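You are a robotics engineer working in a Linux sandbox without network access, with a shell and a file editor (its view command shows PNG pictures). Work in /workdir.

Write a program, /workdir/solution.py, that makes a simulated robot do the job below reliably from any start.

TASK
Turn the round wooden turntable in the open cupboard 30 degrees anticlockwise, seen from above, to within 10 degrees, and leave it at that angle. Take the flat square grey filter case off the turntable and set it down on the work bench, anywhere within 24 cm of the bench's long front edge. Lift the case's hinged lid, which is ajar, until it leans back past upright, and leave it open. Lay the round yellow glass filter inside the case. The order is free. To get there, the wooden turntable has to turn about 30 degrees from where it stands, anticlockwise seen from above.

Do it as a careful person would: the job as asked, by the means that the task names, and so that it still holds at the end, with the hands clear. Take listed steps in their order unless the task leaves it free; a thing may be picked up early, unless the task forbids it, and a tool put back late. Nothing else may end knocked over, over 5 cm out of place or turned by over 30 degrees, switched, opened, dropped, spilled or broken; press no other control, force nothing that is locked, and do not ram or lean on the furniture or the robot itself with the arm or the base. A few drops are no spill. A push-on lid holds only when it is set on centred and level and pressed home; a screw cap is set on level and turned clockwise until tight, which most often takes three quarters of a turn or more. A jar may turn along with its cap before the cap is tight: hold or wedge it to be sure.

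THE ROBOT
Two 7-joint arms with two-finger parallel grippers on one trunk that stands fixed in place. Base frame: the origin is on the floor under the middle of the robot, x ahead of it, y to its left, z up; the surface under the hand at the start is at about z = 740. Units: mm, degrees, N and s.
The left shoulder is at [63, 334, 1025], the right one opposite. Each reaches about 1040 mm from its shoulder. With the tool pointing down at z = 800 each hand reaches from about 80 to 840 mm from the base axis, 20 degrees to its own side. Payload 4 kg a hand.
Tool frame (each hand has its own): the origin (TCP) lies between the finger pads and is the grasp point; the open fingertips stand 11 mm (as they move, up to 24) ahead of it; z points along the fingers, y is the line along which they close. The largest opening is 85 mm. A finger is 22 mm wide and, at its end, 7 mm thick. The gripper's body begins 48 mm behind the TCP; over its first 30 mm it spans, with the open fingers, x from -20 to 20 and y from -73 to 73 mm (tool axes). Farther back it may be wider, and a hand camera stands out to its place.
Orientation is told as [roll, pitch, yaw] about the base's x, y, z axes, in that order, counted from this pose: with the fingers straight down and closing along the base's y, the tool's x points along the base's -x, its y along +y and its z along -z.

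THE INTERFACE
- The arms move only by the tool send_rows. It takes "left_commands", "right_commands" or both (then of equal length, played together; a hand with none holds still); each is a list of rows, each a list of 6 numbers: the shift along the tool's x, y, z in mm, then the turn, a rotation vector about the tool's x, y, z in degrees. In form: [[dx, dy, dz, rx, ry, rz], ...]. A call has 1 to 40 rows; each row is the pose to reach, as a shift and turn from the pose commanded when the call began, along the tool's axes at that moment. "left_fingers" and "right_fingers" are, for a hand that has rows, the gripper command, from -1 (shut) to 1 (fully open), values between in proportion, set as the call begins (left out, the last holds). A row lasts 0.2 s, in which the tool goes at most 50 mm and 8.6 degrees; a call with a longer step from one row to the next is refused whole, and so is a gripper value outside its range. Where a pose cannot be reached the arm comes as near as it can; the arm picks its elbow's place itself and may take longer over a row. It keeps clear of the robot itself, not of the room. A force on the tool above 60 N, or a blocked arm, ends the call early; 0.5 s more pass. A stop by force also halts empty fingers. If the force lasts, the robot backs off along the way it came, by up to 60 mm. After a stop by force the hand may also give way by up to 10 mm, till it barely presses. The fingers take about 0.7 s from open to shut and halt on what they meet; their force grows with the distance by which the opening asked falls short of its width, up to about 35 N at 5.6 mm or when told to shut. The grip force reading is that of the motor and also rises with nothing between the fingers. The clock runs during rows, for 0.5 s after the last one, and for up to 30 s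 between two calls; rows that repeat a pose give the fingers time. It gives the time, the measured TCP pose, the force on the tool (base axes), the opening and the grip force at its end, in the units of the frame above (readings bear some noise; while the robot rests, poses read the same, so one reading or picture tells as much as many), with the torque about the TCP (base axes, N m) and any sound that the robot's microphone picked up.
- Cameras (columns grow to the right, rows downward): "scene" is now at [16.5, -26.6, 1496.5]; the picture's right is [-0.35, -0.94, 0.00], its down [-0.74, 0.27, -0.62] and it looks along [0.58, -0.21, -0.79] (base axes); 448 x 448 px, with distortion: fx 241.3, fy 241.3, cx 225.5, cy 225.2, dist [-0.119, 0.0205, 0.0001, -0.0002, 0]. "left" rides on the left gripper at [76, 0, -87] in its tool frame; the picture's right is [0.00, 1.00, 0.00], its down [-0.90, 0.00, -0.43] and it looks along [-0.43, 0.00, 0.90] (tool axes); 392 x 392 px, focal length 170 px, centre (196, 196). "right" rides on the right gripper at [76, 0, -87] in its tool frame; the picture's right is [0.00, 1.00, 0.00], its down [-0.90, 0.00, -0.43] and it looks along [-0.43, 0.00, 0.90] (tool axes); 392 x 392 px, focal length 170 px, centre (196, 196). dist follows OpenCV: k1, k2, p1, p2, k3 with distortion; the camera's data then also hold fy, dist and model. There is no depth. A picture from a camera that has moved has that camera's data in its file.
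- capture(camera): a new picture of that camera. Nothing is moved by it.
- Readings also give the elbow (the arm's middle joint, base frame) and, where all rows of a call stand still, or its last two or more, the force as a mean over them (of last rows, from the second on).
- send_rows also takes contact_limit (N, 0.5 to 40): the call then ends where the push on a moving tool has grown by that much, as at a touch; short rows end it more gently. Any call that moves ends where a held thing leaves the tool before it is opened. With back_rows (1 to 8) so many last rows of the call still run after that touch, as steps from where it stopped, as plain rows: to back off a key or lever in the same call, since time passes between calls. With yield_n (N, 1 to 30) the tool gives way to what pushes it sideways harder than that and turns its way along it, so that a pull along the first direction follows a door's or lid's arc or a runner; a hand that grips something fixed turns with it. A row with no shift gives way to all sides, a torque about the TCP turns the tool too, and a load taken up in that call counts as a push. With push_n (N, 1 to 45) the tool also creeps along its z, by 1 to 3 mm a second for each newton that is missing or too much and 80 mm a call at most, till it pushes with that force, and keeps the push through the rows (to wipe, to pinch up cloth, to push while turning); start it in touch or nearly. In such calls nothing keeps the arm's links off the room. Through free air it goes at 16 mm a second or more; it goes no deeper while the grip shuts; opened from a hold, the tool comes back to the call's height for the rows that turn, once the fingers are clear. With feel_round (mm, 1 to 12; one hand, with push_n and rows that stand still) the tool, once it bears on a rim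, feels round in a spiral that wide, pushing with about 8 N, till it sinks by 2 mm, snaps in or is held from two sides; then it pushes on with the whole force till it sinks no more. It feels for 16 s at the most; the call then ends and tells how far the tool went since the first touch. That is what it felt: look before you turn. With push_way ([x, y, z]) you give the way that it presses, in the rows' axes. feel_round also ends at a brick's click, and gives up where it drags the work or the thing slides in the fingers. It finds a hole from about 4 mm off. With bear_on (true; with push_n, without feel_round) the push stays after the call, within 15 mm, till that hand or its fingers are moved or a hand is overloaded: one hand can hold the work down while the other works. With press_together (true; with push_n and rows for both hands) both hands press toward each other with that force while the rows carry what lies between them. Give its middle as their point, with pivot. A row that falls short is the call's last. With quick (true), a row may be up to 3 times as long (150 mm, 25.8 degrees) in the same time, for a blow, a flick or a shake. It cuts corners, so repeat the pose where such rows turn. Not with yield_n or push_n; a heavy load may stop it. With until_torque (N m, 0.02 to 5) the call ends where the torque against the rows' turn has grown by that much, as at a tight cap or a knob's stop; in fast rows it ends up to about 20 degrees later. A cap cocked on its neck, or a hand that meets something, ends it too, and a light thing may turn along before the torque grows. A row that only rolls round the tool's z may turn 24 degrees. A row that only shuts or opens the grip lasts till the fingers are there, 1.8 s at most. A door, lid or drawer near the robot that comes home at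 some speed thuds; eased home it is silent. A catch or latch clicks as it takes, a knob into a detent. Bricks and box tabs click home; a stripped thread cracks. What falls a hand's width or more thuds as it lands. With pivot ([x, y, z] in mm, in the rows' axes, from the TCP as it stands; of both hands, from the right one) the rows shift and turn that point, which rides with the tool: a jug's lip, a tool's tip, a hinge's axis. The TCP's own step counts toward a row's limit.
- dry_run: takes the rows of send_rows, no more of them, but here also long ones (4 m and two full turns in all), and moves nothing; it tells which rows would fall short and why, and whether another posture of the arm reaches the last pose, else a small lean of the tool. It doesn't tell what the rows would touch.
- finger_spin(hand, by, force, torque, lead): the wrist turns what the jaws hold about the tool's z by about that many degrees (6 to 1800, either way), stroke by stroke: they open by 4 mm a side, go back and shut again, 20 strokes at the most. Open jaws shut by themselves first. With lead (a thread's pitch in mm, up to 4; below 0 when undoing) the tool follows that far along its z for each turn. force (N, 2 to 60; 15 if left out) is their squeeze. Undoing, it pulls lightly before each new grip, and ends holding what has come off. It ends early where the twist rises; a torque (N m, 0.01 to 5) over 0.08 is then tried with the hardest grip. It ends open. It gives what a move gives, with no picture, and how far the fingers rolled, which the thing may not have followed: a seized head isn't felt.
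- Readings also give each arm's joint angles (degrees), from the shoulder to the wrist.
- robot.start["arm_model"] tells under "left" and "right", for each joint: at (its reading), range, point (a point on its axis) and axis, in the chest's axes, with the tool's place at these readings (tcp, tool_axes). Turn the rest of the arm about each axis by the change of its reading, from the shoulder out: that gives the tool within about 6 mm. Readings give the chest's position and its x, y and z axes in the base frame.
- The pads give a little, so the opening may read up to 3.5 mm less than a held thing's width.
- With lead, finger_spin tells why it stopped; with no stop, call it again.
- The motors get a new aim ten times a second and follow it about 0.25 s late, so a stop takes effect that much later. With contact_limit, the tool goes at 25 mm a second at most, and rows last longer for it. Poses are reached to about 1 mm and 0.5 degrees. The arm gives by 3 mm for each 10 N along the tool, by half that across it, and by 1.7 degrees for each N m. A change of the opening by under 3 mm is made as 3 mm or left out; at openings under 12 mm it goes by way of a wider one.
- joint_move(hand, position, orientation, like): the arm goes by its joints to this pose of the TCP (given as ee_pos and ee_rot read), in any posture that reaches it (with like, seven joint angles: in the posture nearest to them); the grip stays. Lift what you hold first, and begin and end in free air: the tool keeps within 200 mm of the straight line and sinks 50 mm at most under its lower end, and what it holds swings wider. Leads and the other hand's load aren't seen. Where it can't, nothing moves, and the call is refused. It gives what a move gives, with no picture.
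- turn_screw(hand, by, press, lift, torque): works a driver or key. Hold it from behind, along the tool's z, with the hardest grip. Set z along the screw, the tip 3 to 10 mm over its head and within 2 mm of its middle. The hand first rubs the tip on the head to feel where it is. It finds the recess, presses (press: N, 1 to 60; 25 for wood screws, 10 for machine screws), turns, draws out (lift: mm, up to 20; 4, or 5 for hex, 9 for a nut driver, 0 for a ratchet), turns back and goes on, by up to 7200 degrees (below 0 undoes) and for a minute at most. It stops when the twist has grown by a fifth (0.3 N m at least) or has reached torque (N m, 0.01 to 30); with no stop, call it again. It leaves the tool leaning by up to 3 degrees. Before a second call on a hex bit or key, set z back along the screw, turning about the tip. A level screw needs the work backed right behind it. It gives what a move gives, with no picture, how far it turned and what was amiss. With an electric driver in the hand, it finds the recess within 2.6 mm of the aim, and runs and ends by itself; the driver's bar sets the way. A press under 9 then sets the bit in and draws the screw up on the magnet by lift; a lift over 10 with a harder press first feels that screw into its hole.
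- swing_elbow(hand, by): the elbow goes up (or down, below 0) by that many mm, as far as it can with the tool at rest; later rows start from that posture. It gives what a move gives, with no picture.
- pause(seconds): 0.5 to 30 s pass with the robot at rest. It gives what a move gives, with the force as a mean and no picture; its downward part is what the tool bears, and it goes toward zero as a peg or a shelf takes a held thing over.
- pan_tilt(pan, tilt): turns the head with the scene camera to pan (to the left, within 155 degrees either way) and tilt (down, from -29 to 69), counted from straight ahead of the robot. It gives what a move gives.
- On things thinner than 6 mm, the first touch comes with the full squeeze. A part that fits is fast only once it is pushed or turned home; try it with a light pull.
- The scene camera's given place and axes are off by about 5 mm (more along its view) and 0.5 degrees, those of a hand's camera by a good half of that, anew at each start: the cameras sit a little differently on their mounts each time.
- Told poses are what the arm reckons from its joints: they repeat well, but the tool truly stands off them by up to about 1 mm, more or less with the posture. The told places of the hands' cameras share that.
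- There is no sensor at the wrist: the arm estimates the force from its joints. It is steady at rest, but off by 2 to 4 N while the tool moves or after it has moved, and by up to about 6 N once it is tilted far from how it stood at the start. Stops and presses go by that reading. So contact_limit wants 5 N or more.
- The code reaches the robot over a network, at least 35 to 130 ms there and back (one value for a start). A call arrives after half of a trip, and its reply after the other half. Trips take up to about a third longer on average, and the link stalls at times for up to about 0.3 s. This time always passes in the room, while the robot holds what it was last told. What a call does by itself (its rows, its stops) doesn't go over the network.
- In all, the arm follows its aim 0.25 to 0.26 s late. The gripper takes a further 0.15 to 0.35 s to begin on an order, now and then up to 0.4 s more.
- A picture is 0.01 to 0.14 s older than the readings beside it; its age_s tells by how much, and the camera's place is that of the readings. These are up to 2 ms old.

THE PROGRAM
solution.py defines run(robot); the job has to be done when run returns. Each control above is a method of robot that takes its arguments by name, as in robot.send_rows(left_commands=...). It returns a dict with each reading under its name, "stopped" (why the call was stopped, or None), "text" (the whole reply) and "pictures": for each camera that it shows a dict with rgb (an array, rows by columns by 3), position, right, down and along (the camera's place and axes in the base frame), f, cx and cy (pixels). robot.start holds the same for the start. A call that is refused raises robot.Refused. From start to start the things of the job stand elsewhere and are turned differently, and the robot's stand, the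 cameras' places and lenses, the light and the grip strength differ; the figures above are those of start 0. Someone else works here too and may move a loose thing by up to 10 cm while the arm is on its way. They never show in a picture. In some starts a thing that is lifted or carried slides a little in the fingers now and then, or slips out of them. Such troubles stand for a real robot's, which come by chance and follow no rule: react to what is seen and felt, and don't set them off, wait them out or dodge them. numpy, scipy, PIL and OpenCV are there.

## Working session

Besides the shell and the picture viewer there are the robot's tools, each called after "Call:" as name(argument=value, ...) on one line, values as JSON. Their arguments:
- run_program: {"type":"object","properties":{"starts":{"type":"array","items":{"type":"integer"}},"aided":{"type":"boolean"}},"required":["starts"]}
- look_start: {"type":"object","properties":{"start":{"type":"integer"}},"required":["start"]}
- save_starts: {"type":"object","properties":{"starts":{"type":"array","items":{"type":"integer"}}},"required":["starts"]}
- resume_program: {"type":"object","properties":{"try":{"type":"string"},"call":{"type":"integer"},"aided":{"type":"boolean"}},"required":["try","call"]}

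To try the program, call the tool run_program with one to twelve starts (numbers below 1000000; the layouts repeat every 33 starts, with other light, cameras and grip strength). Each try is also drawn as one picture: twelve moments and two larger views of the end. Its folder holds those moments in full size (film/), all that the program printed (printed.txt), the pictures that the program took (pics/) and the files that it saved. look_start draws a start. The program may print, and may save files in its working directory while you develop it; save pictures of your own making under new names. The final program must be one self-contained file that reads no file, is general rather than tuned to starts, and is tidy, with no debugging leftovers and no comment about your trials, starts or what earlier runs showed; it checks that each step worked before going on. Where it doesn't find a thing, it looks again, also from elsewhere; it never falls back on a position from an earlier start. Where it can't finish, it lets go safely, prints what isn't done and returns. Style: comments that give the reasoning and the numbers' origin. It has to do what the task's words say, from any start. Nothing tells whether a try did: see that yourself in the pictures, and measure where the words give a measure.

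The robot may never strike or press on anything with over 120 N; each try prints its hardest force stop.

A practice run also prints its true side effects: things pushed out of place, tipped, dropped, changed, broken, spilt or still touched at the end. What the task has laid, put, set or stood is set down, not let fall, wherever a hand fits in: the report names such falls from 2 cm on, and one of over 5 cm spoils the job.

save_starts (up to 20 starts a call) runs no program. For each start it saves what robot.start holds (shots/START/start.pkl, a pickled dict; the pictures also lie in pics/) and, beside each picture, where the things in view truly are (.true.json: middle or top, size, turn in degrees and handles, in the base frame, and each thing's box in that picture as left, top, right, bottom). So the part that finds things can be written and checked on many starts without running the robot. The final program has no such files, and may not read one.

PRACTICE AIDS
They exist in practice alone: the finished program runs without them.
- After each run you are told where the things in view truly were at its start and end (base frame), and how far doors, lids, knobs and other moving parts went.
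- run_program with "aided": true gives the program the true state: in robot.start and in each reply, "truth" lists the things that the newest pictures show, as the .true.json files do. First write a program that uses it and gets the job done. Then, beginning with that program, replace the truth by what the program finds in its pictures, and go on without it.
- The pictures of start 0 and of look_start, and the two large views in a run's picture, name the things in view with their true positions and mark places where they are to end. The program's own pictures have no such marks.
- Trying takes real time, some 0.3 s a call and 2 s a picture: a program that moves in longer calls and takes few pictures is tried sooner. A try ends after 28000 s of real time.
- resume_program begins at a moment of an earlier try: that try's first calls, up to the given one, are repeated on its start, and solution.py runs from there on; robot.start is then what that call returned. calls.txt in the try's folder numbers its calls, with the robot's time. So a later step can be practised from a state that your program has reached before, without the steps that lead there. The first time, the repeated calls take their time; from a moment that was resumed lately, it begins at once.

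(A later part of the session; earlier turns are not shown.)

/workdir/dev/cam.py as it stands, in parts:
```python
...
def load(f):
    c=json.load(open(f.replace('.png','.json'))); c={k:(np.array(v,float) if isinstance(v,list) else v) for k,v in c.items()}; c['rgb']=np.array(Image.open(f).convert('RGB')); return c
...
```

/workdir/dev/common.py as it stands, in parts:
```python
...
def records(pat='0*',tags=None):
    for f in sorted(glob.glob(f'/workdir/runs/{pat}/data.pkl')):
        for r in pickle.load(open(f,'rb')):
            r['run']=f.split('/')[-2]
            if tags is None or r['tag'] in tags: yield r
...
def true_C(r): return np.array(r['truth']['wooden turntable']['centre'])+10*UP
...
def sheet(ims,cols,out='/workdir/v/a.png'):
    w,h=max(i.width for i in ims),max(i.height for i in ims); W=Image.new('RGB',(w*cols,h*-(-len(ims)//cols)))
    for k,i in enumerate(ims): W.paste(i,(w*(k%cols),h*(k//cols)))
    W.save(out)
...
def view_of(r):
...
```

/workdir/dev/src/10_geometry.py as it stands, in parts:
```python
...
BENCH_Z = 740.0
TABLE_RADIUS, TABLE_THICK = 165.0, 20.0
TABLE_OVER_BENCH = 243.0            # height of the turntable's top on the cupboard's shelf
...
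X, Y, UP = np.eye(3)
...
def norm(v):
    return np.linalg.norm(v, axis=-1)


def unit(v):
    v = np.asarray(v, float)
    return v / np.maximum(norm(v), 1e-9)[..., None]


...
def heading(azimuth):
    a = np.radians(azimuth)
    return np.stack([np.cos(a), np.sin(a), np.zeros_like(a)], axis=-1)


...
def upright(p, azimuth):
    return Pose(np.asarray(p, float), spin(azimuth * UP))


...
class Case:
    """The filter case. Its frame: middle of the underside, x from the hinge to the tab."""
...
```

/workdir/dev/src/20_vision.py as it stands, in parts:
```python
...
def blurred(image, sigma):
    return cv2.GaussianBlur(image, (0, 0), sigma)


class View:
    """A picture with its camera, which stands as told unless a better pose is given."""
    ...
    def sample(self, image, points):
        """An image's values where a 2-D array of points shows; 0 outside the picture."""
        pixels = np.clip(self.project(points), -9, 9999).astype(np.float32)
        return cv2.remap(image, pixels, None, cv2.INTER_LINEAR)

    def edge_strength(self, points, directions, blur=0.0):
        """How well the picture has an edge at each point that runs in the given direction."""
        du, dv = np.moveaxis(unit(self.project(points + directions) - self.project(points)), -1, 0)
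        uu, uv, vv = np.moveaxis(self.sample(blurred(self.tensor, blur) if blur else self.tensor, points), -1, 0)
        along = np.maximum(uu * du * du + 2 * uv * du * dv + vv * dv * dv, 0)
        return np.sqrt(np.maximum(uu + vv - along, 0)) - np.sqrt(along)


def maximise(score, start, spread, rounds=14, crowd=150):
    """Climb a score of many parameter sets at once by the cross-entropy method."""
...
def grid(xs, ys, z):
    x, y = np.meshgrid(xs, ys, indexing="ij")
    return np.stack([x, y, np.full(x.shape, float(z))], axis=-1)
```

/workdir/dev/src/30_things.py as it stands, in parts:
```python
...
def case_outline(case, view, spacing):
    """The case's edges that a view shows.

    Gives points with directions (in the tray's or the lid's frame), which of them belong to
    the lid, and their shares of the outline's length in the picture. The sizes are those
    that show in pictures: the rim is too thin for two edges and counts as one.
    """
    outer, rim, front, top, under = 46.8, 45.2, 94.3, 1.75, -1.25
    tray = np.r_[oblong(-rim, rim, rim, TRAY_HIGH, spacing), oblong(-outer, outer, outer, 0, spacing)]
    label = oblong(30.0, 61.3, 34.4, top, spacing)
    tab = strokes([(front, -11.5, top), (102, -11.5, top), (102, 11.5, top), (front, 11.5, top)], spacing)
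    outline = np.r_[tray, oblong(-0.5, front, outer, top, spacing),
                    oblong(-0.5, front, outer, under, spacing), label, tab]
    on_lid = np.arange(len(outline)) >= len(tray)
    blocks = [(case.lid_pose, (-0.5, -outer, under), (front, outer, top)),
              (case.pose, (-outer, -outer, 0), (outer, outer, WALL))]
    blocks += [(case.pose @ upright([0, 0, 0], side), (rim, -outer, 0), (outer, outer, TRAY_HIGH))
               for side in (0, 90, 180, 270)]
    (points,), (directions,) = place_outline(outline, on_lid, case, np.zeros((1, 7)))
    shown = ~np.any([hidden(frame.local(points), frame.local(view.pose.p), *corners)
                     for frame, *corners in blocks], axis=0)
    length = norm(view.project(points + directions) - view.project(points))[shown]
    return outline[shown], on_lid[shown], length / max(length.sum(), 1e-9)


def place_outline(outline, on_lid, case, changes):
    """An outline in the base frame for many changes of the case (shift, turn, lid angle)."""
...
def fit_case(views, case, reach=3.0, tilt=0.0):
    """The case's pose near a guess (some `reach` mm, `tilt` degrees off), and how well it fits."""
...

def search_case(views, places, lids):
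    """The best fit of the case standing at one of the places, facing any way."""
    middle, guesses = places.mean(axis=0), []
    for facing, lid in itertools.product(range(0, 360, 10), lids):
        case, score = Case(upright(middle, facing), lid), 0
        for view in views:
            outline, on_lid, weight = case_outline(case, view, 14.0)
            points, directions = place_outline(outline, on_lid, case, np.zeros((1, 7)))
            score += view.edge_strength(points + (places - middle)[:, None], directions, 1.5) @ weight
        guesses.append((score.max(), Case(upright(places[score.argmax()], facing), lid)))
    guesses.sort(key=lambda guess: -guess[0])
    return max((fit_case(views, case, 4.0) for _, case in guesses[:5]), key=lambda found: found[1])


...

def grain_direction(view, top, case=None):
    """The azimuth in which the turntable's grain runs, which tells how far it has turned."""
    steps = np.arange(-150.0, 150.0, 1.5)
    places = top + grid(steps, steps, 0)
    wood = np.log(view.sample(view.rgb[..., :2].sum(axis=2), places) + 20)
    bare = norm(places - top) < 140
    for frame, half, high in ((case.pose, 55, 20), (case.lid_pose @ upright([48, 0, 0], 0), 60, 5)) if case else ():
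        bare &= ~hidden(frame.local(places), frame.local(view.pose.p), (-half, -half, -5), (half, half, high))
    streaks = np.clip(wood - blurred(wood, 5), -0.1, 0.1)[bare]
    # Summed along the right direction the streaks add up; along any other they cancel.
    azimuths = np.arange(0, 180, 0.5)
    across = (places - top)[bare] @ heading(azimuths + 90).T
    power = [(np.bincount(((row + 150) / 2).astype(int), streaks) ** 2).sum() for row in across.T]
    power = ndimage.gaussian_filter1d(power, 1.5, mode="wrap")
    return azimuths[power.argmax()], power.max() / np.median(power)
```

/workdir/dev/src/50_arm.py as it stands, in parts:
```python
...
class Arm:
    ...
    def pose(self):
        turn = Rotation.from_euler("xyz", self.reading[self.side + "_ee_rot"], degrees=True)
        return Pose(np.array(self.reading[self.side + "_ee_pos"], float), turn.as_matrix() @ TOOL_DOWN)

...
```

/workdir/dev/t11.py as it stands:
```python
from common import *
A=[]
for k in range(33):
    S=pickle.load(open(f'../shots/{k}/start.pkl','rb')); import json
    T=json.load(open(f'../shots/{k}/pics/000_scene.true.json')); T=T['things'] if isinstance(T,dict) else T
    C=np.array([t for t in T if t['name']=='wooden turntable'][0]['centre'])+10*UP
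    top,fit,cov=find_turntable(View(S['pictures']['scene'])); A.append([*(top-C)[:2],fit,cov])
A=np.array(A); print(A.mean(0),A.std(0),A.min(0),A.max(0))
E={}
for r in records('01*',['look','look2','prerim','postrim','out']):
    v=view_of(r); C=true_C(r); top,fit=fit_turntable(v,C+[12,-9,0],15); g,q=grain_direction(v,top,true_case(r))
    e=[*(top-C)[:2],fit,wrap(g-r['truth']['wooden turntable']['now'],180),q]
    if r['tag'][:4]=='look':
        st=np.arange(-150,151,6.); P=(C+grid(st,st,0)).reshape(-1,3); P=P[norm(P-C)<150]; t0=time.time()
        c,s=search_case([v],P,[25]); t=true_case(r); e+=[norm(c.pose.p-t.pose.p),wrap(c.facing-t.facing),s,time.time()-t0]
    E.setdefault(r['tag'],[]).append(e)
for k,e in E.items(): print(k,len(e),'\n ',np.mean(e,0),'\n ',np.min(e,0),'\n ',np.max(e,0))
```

View /workdir/v/a.png

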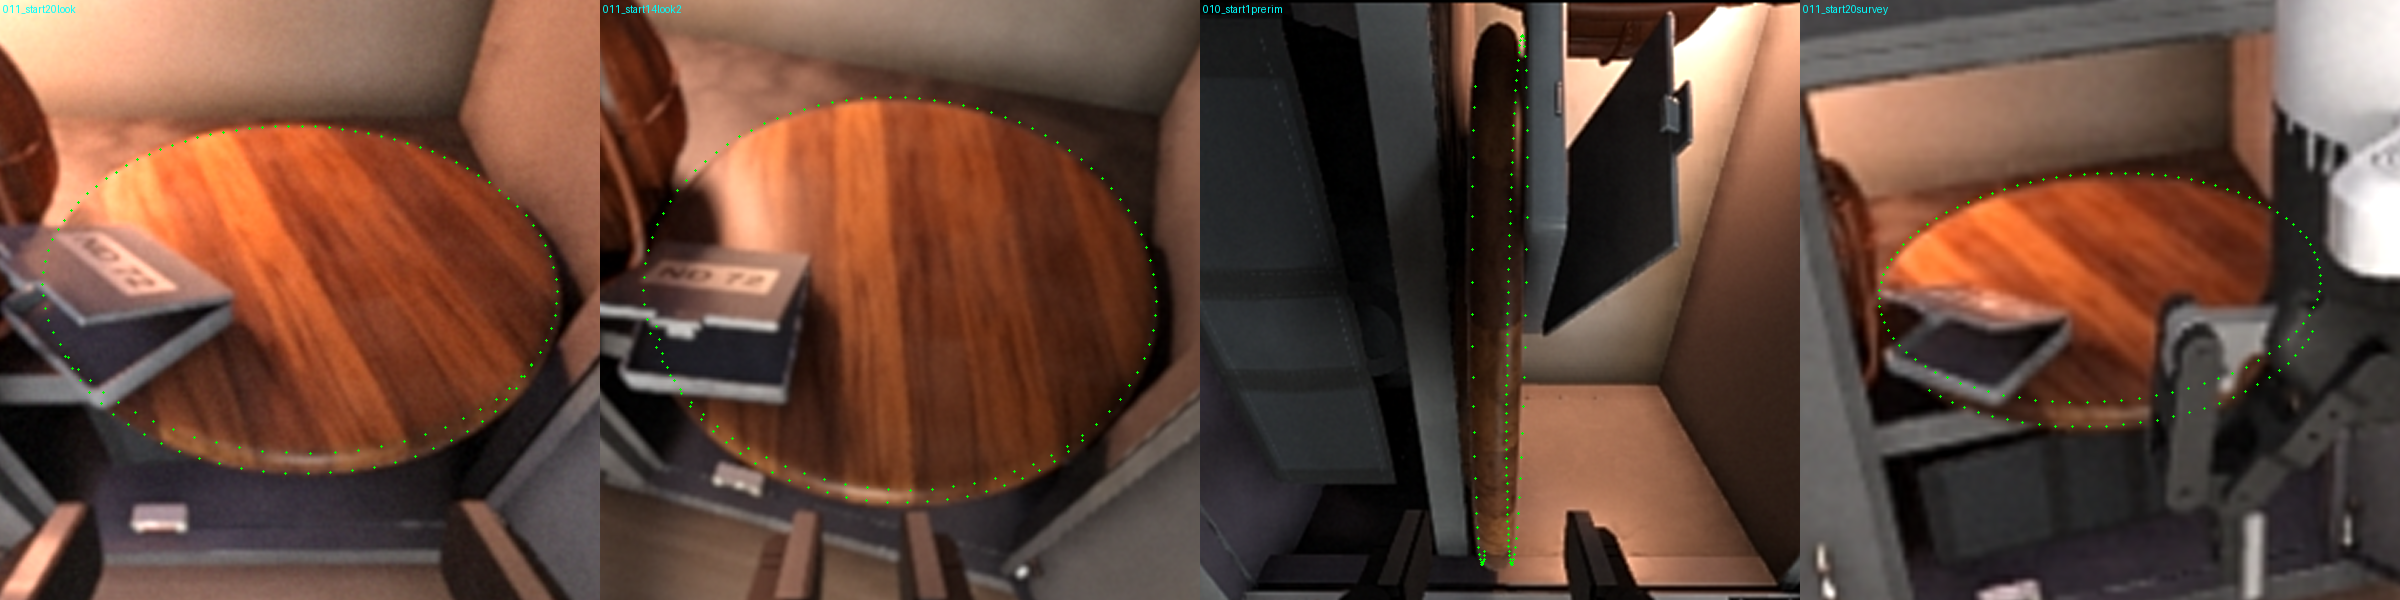

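```bash
cd /workdir/dev && python3 - <<'E'
f='src/30_things.py'; s=open(f).read()
a=s.index("def search_case"); b=s.index("def grain_direction")
s=s[:a]+'''def warmth(rgb):
    """About 0 on grey and black things, 0.2 on the bench and 0.5 on the turntable."""
    return (rgb[..., 0] - rgb[..., 2]) / (rgb[..., 0] + rgb[..., 2] + 20)


def search_case(views, places, lids):
    """The best fit of the case standing at one of the places, facing any way."""
    middle, guesses, greys = places.mean(axis=0), [], []
    for view in views:
        wood = np.percentile(view.sample(warmth(view.rgb), places[None]), 70)
        greys.append(np.clip(2 - 2 * warmth(view.rgb) / max(wood, 0.1), 0, 1))
    for facing, lid in itertools.product(range(0, 360, 8), lids):
        case, score = Case(upright(middle, facing), lid), 0
        for view, grey in zip(views, greys):
            outline, on_lid, weight = case_outline(case, view, 20.0)
            points, directions = place_outline(outline, on_lid, case, np.zeros((1, 7)))
            within = 0.7 * points[:, ::2] + 0.3 * (weight @ points[0])
            shifts = (places - middle)[:, None]
            score += view.edge_strength(points + shifts, directions, 1.2) @ weight
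            score += 0.5 * view.sample(grey, within + shifts).mean(axis=1)
        guesses.append((score.max(), Case(upright(places[score.argmax()], facing), lid)))
    guesses.sort(key=lambda guess: -guess[0])
    return max((fit_case(views, case, 4.0) for _, case in guesses[:5]), key=lambda found: found[1])


def fit_turntable(view, guess, reach):
    """The middle of the turntable's top near a guess, and how well its outline fits."""
    around, rounding = np.arange(0, 360, 2.0), TABLE_THICK / 2
    core, directions = guess + (TABLE_RADIUS - rounding) * heading(around) - rounding * UP, heading(around + 90)
    # The rim is half round: its outline is where the lines of sight graze it.
    rim = core + rounding * unit(np.cross(core - view.pose.p, directions))
    warm = warmth(view.rgb)

    def score(x, blur=0.0):
        points = rim + np.c_[x, 0 * x[:, 0]][:, None]
        step = view.sample(warm, points - 8 * heading(around)) - view.sample(warm, points + 8 * heading(around))
        return (view.edge_strength(points, directions, blur) + 3 * np.minimum(step, 0.25)).mean(axis=1)

    rough, _ = maximise(lambda x: score(x, 1.0), [0, 0], [reach, reach], rounds=6, crowd=1000)
    x, fit = maximise(score, rough, [1.5, 1.5], rounds=8)
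    return guess + [*x, 0], fit


def find_turntable(view):
    """The turntable anywhere at its height: a disc of its size, warmer in colour than all else."""
    places = grid(np.arange(400, 1300, 10), np.arange(-800, 800, 10), BENCH_Z + TABLE_OVER_BENCH)
    wood = np.clip(view.sample(warmth(view.rgb), places) - 0.35, 0, 0.15)
    disc = cv2.getStructuringElement(cv2.MORPH_ELLIPSE, (33, 33)).astype(np.float32)
    return fit_turntable(view, places.reshape(-1, 3)[cv2.filter2D(wood, -1, disc).argmax()], 35)


'''+s[b:]
open(f,'w').write(s)
s=open('t11.py').read().replace("top,fit,cov=","top,fit=").replace(",fit,cov]",",fit]").replace("'prerim','postrim',","")
s=s.replace("    E.setdefault(r['tag']","""    else:
        st=np.arange(-150,151,6.); P=(C+grid(st,st,0)).reshape(-1,3); P=P[(norm(P-C)<150)&(P[:,0]>C[0]-60)]; e+=[search_case([v],P,[25])[1]]
    E.setdefault(r['tag']""")
open('t11.py','w').write(s)
E
time python3 t11.py
```

```text
[-0.14  6.04  0.98] [18.33  9.53  0.18] [-30.32 -13.17   0.7 ] [76.5  27.02  1.43]
look 13 
  [-4.41 -1.71  1.2  17.58 44.17  1.48 -0.08  1.14  2.71] 
  [-6.44 -3.19  0.91 17.1  30.92  0.4  -0.64  0.97  2.51] 
  [-2.65  0.59  1.59 18.   62.31  2.89  0.49  1.39  3.11]
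look2 13 
  [ 4.34  1.56  1.21 17.58 40.21  1.96 -0.1   1.15  2.65] 
  [-5.09  0.25  1.06 17.1  25.78  0.6  -0.99  1.05  2.41] 
  [ 6.88  3.16  1.29 18.   55.96  3.79  0.33  1.31  3.  ]
out 10 
  [-0.75 -0.12  1.11 15.76 44.42  0.86] 
  [-5.99 -4.44  0.76  0.   20.01  0.46] 
  [12.01  5.25  1.57 18.   61.6   1.12]
real	2m11.402s
user	2m10.017s
sys	0m7.323s
```

```bash
cd /workdir/dev && python3 - <<'E'
f='src/30_things.py'; s=open(f).read()
a=s.index("    around, rounding ="); b=s.index("    warm = warmth(view.rgb)\n\n    def score")
s=s[:a]+'''    around, rounding = np.arange(0, 360, 2.0), ROUND
    core = guess + (TABLE_RADIUS - rounding) * heading(around) - TABLE_THICK / 2 * UP
    directions = heading(around + 90)
    # The outline is where lines of sight graze the rounded rim: on top behind, below in front.
    outward = unit(np.cross(core - view.pose.p, directions))
    rim = core + rounding * outward + (TABLE_THICK / 2 - rounding) * np.sign(outward) * UP
'''+s[b:]
open(f,'w').write(s)
E
cat > t13.py <<'E'
import common
from common import *
rs=list(records('01*',['look','look2','out'])); V=[view_of(r) for r in rs]
for common.ROUND in (1,2,3,4,6):
    E={}
    for r,v in zip(rs,V):
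        C=true_C(r); top,fit=fit_turntable(v,C+[22,-19,0],25); E.setdefault(r['tag'],[]).append([*(top-C)[:2],fit])
    print(common.ROUND,*[f"{k} {np.mean(e,0).round(2)}±{np.std(e,0).round(1)}" for k,e in E.items()])
import matplotlib; matplotlib.use('Agg'); import matplotlib.pyplot as plt
fig,ax=plt.subplots(2,4,figsize=(16,5))
for a,k in zip(ax.flat,(0,1,5,14,16,20,27,31)):
    S=pickle.load(open(f'../shots/{k}/start.pkl','rb')); xs=np.arange(100,450,2.)
    for c in ('left','right','scene'):
        a.plot(xs,View(S['pictures'][c]).edge_strength(grid(xs,np.arange(-300,300,5),740),Y).mean(1))
    a.set_title(k)
plt.tight_layout(); plt.savefig('../v/a.png',dpi=80)
E
time python3 t13.py
```

```text
1 look [-2.12 -0.51  1.52]±[1.2 0.9 0.1] look2 [-2.7   0.59  1.43]±[2.5 1.3 0.1] out [-0.97 -0.38  1.2 ]±[1.2 1.2 0.3]
2 look [-2.37 -0.39  1.54]±[1.2 0.9 0.1] look2 [-2.18  0.69  1.42]±[2.5 1.4 0.1] out [-1.25 -0.3   1.24]±[1.2 1.2 0.3]
3 look [-2.61 -0.49  1.53]±[1.2 1.  0.1] look2 [-1.66  0.91  1.4 ]±[2.6 1.5 0.1] out [-1.45 -0.12  1.26]±[1.4 1.4 0.3]
4 look [-2.8  -0.64  1.51]±[1.3 1.  0.2] look2 [-0.87  1.23  1.38]±[2.8 1.5 0.1] out [-1.68 -0.    1.27]±[1.8 1.6 0.3]
6 look [-3.21 -1.1   1.43]±[1.3 1.2 0.2] look2 [1.21 1.52 1.34]±[3.8 1.7 0.1] out [-1.95 -0.08  1.26]±[2.3 2.3 0.3]Traceback (most recent call last):
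  File "/workdir/dev/t13.py", line 9, in <module>
    import matplotlib; matplotlib.use('Agg'); import matplotlib.pyplot as plt
    ^^^^^^^^^^^^^^^^^
ModuleNotFoundError: No module named 'matplotlib'

real	1m30.333s
user	1m17.200s
sys	0m14.357s
```

View /workdir/v/a.png

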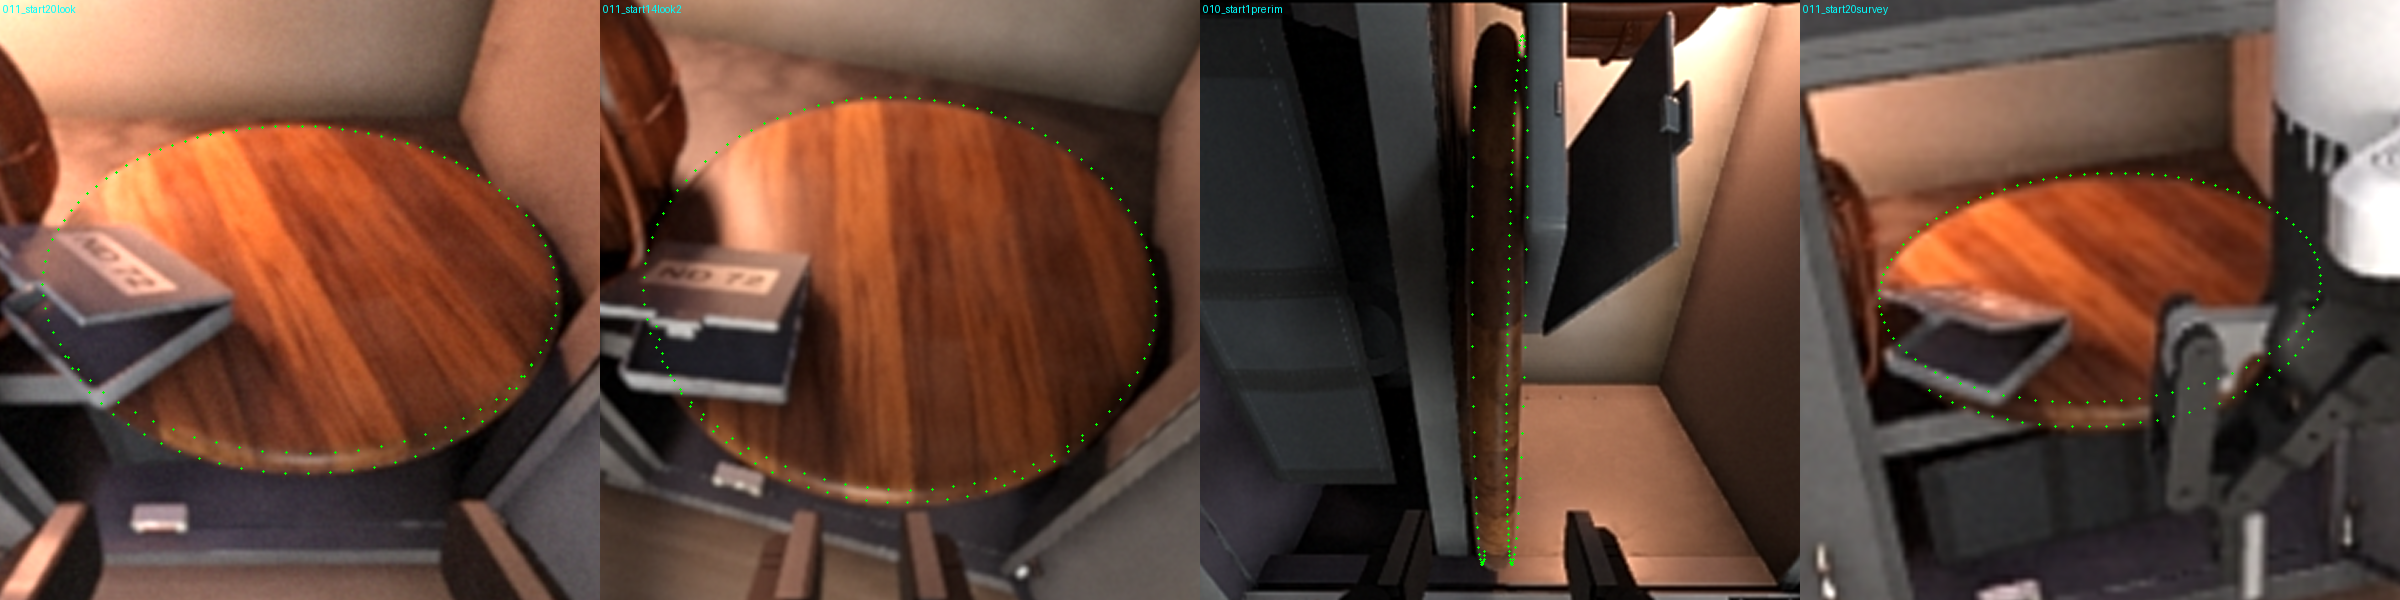

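```bash
cd /workdir/dev && python3 - <<'E'
import json
T=json.load(open('../shots/0/pics/000_scene.true.json')); T=T['things'] if isinstance(T,dict) else T
for t in T:
    if t['name'] in('wooden turntable','yellow filter'): print(t)
E
sed -i 's/np.arange(0, 360, 2.0), ROUND/np.arange(0, 360, 3.0), 2.0/' src/30_things.py; cat > t14.py <<'E'
from common import *
from scipy.signal import find_peaks
for k in (0,1,5,14,16,20,27,31):
    S=pickle.load(open(f'../shots/{k}/start.pkl','rb')); xs=np.arange(100,450,2.); print(k,end=' ')
    for c in ('left','right','scene'):
        p=View(S['pictures'][c]).edge_strength(grid(xs,np.arange(-300,300,5),740),Y).mean(1)
        print(c,[(int(xs[i]),round(float(p[i]),1)) for i in find_peaks(p,0.45)[0]],end=' ')
    print()
ims=[]
for k in (5,14,20,31):
    S=pickle.load(open(f'../shots/{k}/start.pkl','rb'))
    for c in ('left','scene'):
        v=View(S['pictures'][c]); rgb=blurred(v.rgb,0.8); w=warmth(rgb); y=(rgb[...,1]-rgb[...,2])/(rgb[...,1]+rgb[...,2]+20)
        P=grid(np.arange(260,600,10),np.arange(-400,400,10),740); m=np.median(v.sample(w,P)); print(k,c,m.round(2),np.percentile(v.sample(y,P),[50,99.9]))
        ims.append(Image.fromarray(np.clip(np.dstack([w/m*150,w/m*150,(w<0.5*m)*200]),0,255).astype(np.uint8)))
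sheet(ims,4)
E
python3 t14.py
```

```text
{'name': 'wooden turntable', 'centre': [910.0, -190.0, 973.0], 'handles': [[757.0, -128.0, 973.0]], 'moves': 'turns', 'axis': [0.0, 0.0, 1.0], 'pivot': [910.0, -190.0, 961.0], 'now': -0.0, 'shut_open': [0.0, 360.0], 'box': [149, 110, 220, 157]}
{'name': 'yellow filter', 'centre': [250.0, 65.0, 743.0], 'size': [64.0, 62.0, 7.0], 'yaw': 54.0, 'tilt': 0, 'foot_top_z': [740.0, 747.0], 'box': [162, 316, 184, 338]}
0 left [(162, 1.7), (174, 1.3), (190, 2.4), (228, 0.5)] right [(164, 1.9), (174, 0.9), (190, 2.8), (228, 0.6)] scene [(170, 1.2), (196, 2.0), (234, 0.5)] 
1 left [(164, 1.5), (178, 1.6), (240, 2.6), (280, 0.6)] right [(170, 1.5), (200, 1.0), (242, 2.4), (282, 0.6), (364, 0.5)] scene [(166, 1.5), (174, 0.9), (232, 2.0), (246, 0.7), (282, 0.6), (364, 0.5)] 
5 left [(160, 1.2), (170, 1.7), (186, 2.5), (224, 0.6)] right [(160, 1.1), (170, 1.7), (186, 2.7), (224, 0.7)] scene [(160, 1.8), (188, 2.0), (226, 0.6)] 
14 left [(170, 1.3), (182, 1.4), (196, 2.5), (234, 0.5)] right [(164, 1.1), (172, 1.0), (190, 2.2), (228, 0.5)] scene [(170, 1.8), (196, 2.2), (236, 0.6)] 
16 left [(158, 1.2), (168, 1.5), (184, 1.8), (224, 0.5)] right [(164, 1.2), (170, 1.6), (190, 2.4), (230, 0.7)] scene [(156, 1.9), (182, 2.3), (220, 0.7)] 
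20 left [(162, 1.7), (174, 1.9), (190, 2.4), (228, 0.7), (272, 0.5), (312, 0.5)] right [(162, 1.0), (172, 1.5), (188, 1.9), (228, 0.5)] scene [(156, 1.7), (182, 2.4), (222, 0.7)] 
27 left [(170, 1.9), (180, 1.7), (232, 0.8), (246, 2.7), (284, 0.6)] right [(166, 1.8), (176, 1.5), (232, 0.7), (242, 2.0), (282, 0.5)] scene [(150, 1.4), (162, 0.8), (220, 1.4), (266, 0.5)] 
31 left [(168, 2.3), (178, 1.2), (244, 2.9), (282, 0.6)] right [(162, 1.7), (204, 1.0), (238, 2.4), (276, 0.6)] scene [(170, 1.4), (178, 0.6), (236, 1.0), (246, 1.3), (284, 0.5)] 
5 left 0.21 [0.11 0.67]
5 scene 0.21 [0.12 0.67]
14 left 0.21 [0.11 0.67]
14 scene 0.21 [0.11 0.67]
20 left 0.19 [0.09 0.63]
20 scene 0.19 [0.09 0.64]
31 left 0.2 [0.1  0.71]
31 scene 0.2 [0.11 0.74]
```

View /workdir/v/a.png

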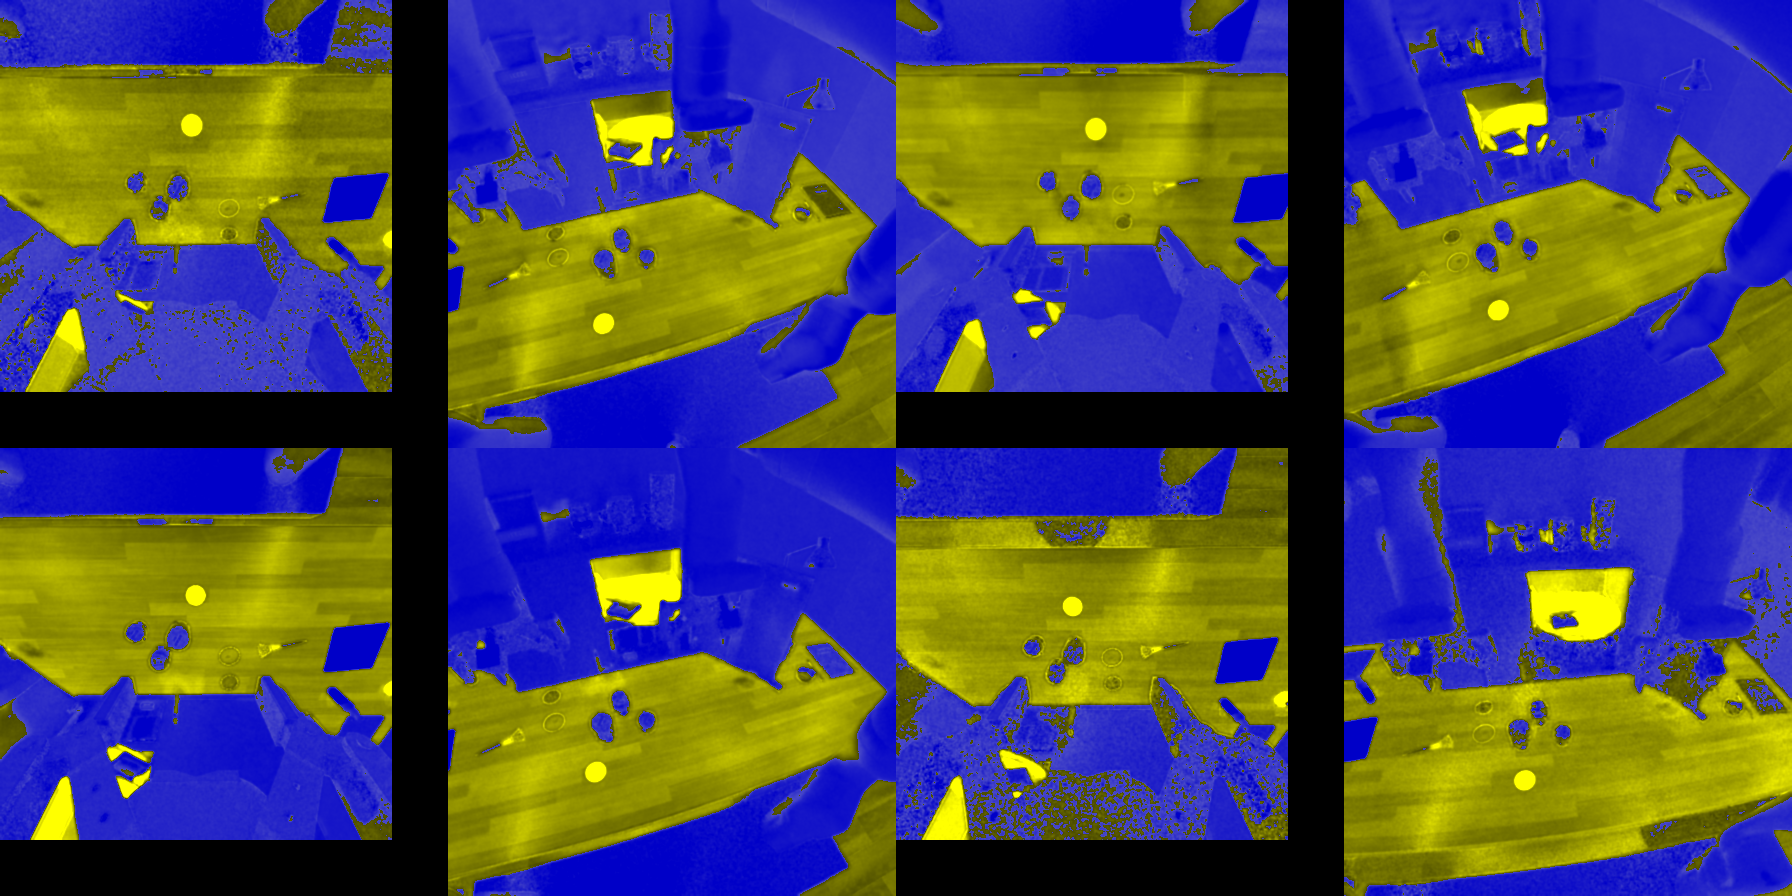

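```bash
cd /workdir && ls dev dev/src runs && cat dev/src/10_geometry.py dev/src/20_vision.py
```

```text
dev:
cam.py
common.py
e1.py
e2.py
e3.py
e4.py
e5.py
kin.py
last.sh
lib0.py
mimic.py
mont.py
mounts.pkl
scan.py
src
t1.py
t10.py
t11.py
t12.py
t13.py
t14.py
t2.py
t3.py
t4.py
t5.py
t6.py
t7.py
t8.py
t9.py
t_ba.py
t_ba2.py
t_plan.py
t_plan2.py
t_plan3.py

dev/src:
10_geometry.py
20_vision.py
30_things.py
40_room.py
50_arm.py
60_ways.py
x_collect.py
x_log.py

runs:
003_start0
004_start0
005_start0
006_start0
007_start1
007_start2
007_start23
008_start10
008_start11
008_start12
008_start3
008_start4
008_start5
008_start6
008_start7
008_start8
008_start9
009_start0
009_start16
010_start1
010_start16
011_start14
011_start15
011_start16
011_start20
011_start23
011_start31
011_start32
011_start9
"""Turn the turntable, bring the filter case to the bench, open it, lay the yellow filter in.

The right arm does all the work and the left one stands aside. Where things are comes from
the pictures; the constants are the sizes of things and of the hand. Units: mm, degrees, N.
"""

import itertools
from dataclasses import dataclass, replace

import cv2
import numpy as np
from scipy import ndimage
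from scipy.spatial.transform import Rotation

# ---------------------------------------------------------------------------------------
# What the task asks
# ---------------------------------------------------------------------------------------

TURN_GOAL = 30.0
TURN_SLACK = 4.0        # well inside the 10 degrees allowed
STRIP_DEPTH = 240.0     # the case has to stand this near to the bench's front edge
LID_GOAL = 118.0        # leaves room for the hand over the tray; the hinge stops at 125
LID_ENOUGH = 105.0      # clearly past upright

# ---------------------------------------------------------------------------------------
# Sizes, as measured on the things and on the hand
# ---------------------------------------------------------------------------------------

BENCH_Z = 740.0
TABLE_RADIUS, TABLE_THICK = 165.0, 20.0
TABLE_OVER_BENCH = 243.0            # height of the turntable's top on the cupboard's shelf
TRAY_HALF, TRAY_HIGH, WALL = 47.0, 14.0, 3.0
HINGE = np.array([-48.0, 0.0, 15.0])    # in the case's frame, see Case
LID_LONG = 95.0
LID_AJAR = 25.0
FILTER_RADIUS, FILTER_THICK = 31.5, 7.0
PAD_HALF = 11.0                     # half the width of a finger
FULL_GAP = 85.0

X, Y, UP = np.eye(3)
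TOOL_DOWN = np.diag([-1.0, 1.0, -1.0])  # the tool's axes at roll = pitch = yaw = 0


class Trouble(Exception):
    """A step did not work; the text says what was seen or felt."""


# ---------------------------------------------------------------------------------------
# Geometry
# ---------------------------------------------------------------------------------------

def norm(v):
    return np.linalg.norm(v, axis=-1)


def unit(v):
    v = np.asarray(v, float)
    return v / np.maximum(norm(v), 1e-9)[..., None]


def wrap(angle, period=360.0):
    return (angle + period / 2) % period - period / 2


def heading(azimuth):
    a = np.radians(azimuth)
    return np.stack([np.cos(a), np.sin(a), np.zeros_like(a)], axis=-1)


def azimuth_of(v):
    return float(np.degrees(np.arctan2(v[1], v[0])))


def spin(rotation_vector):
    return Rotation.from_rotvec(rotation_vector, degrees=True).as_matrix()


def spin_vector(matrix):
    return Rotation.from_matrix(matrix).as_rotvec(degrees=True)


@dataclass(frozen=True)
class Pose:
    """A frame: its origin p and its axes as the columns of R."""
    p: np.ndarray
    R: np.ndarray

    def __matmul__(self, other):
        return Pose(self.p + self.R @ other.p, self.R @ other.R)

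    def inverse(self):
        return Pose(-self.R.T @ self.p, self.R.T)

    def place(self, points):
        return np.asarray(points, float) @ self.R.T + self.p

    def local(self, points):
        return (points - self.p) @ self.R

    def shifted(self, by):
        return Pose(self.p + by, self.R)

    def backed(self, distance):
        return self.shifted(-distance * self.R[:, 2])

    def turned(self, rotation_vector, about):
        turn = spin(rotation_vector)
        return Pose(about + turn @ (self.p - about), turn @ self.R)


def upright(p, azimuth):
    return Pose(np.asarray(p, float), spin(azimuth * UP))


def pointing(p, azimuth, dip, roll=0.0):
    """The tool with its fingers toward an azimuth, dipping; at roll 0 the camera is on top."""
    return Pose(np.asarray(p, float),
                spin(azimuth * UP) @ spin((dip - 270.0) * Y) @ spin((roll + 180.0) * UP))


def subdivided(poses, step, turn_step):
    """The poses after the first, with straight moves between them cut into short ones."""
    fine = []
    for a, b in zip(poses, poses[1:]):
        turn = spin_vector(b.R @ a.R.T)
        count = int(np.ceil(max(norm(b.p - a.p) / step, norm(turn) / turn_step, 1)))
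        fine += [Pose(a.p + s * (b.p - a.p), spin(s * turn) @ a.R)
                 for s in np.arange(1, count + 1) / count]
    return fine


def arc(pose, axis, about, angle):
    """Poses on a circle about an axis; chords of 3 degrees stay within 0.1 mm of it."""
    count = int(np.ceil(max(abs(angle) / 3.0, 1)))
    return [pose.turned(axis * angle * k / count, about) for k in range(1, count + 1)]


def tip_lead(gap):
    """How far the fingertips stand ahead of the TCP: they swing on links 57 mm long."""
    return np.sqrt(57.15 ** 2 - (gap / 2 - 4.9) ** 2) - 32.5


@dataclass(frozen=True)
class Case:
    """The filter case. Its frame: middle of the underside, x from the hinge to the tab."""
    pose: Pose
    lid: float

    @property
    def facing(self):
        return azimuth_of(self.pose.R[:, 0])

    @property
    def tilt(self):
        return float(np.degrees(np.arccos(np.clip(self.pose.R[2, 2], -1, 1))))

    @property
    def lid_pose(self):
        """The lid's frame: middle of the hinge, x along the lid, z out of its labelled face."""
        return self.pose @ Pose(HINGE, spin(-self.lid * Y))


# ---------------------------------------------------------------------------------------
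# Pictures, and fitting outlines to them
# ---------------------------------------------------------------------------------------

def blurred(image, sigma):
    return cv2.GaussianBlur(image, (0, 0), sigma)


class View:
    """A picture with its camera, which stands as told unless a better pose is given."""

    def __init__(self, picture, pose=None):
        self.rgb = np.asarray(picture["rgb"], np.float32)
        axes = np.column_stack([picture["right"], picture["down"], picture["along"]])
        self.pose = pose or Pose(np.array(picture["position"], float), spin(spin_vector(axes)))
        self.focal = np.array([picture["f"], picture.get("fy", picture["f"])])
        self.centre = np.array([picture["cx"], picture["cy"]]) - 0.5    # counted from pixel middles
        self.bend = picture.get("dist", (0.0, 0.0))[:2]
        # The colour gradient's structure tensor. Dividing by the contrast round about lets
        # a faint clean edge count nearly as much as a strong one, and wood grain less.
        level = blurred(self.rgb, 0.6)
        du, dv = (cv2.Sobel(level, cv2.CV_32F, a, 1 - a, scale=1 / 8) for a in (1, 0))
        tensor = np.stack([du * du, du * dv, dv * dv], axis=-1).mean(axis=2)
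        usual = blurred(np.sqrt(tensor[..., 0] + tensor[..., 2]) + 0.02 * level.mean(axis=2), 4.0) + 0.8
        self.tensor = tensor / usual[..., None] ** 2

    def project(self, points):
        inside = self.pose.local(points)
        flat = inside[..., :2] / np.maximum(inside[..., 2:], 1e-3)
        r2 = np.minimum((flat ** 2).sum(axis=-1, keepdims=True), 3.0)
        return self.centre + self.focal * flat * (1 + self.bend[0] * r2 + self.bend[1] * r2 ** 2)

    def sample(self, image, points):
        """An image's values where a 2-D array of points shows; 0 outside the picture."""
        pixels = np.clip(self.project(points), -9, 9999).astype(np.float32)
        return cv2.remap(image, pixels, None, cv2.INTER_LINEAR)

    def edge_strength(self, points, directions, blur=0.0):
        """How well the picture has an edge at each point that runs in the given direction."""
        du, dv = np.moveaxis(unit(self.project(points + directions) - self.project(points)), -1, 0)
        uu, uv, vv = np.moveaxis(self.sample(blurred(self.tensor, blur) if blur else self.tensor, points), -1, 0)
        along = np.maximum(uu * du * du + 2 * uv * du * dv + vv * dv * dv, 0)
        return np.sqrt(np.maximum(uu + vv - along, 0)) - np.sqrt(along)


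def maximise(score, start, spread, rounds=14, crowd=150):
    """Climb a score of many parameter sets at once by the cross-entropy method."""
    random = np.random.default_rng(0)
    best, shape = np.array(start, float), np.diag(np.square(spread))
    for _ in range(rounds):
        trials = random.multivariate_normal(best, shape, crowd)
        trials[0] = best
        elite = trials[np.argsort(score(trials))[-crowd // 10:]]
        shape = 0.3 * shape + 0.7 * (elite - best).T @ (elite - best) / len(elite)
        best = elite.mean(axis=0)
    return best, float(score(best[None])[0])


def strokes(corners, spacing):
    """Points along a chain of straight lines, each with its direction: shape (n, 2, 3)."""
    corners = np.asarray(corners, float)
    rows = []
    for a, b in zip(corners, corners[1:]):
        count = max(int(round(norm(b - a) / spacing)), 1)
        rows += [(a + (b - a) * (k + 0.5) / count, unit(b - a)) for k in range(count)]
    return np.array(rows)


def oblong(x0, x1, half_width, z, spacing):
    return strokes([(x0, -half_width, z), (x1, -half_width, z), (x1, half_width, z),
                    (x0, half_width, z), (x0, -half_width, z)], spacing)


def grid(xs, ys, z):
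    x, y = np.meshgrid(xs, ys, indexing="ij")
    return np.stack([x, y, np.full(x.shape, float(z))], axis=-1)
```

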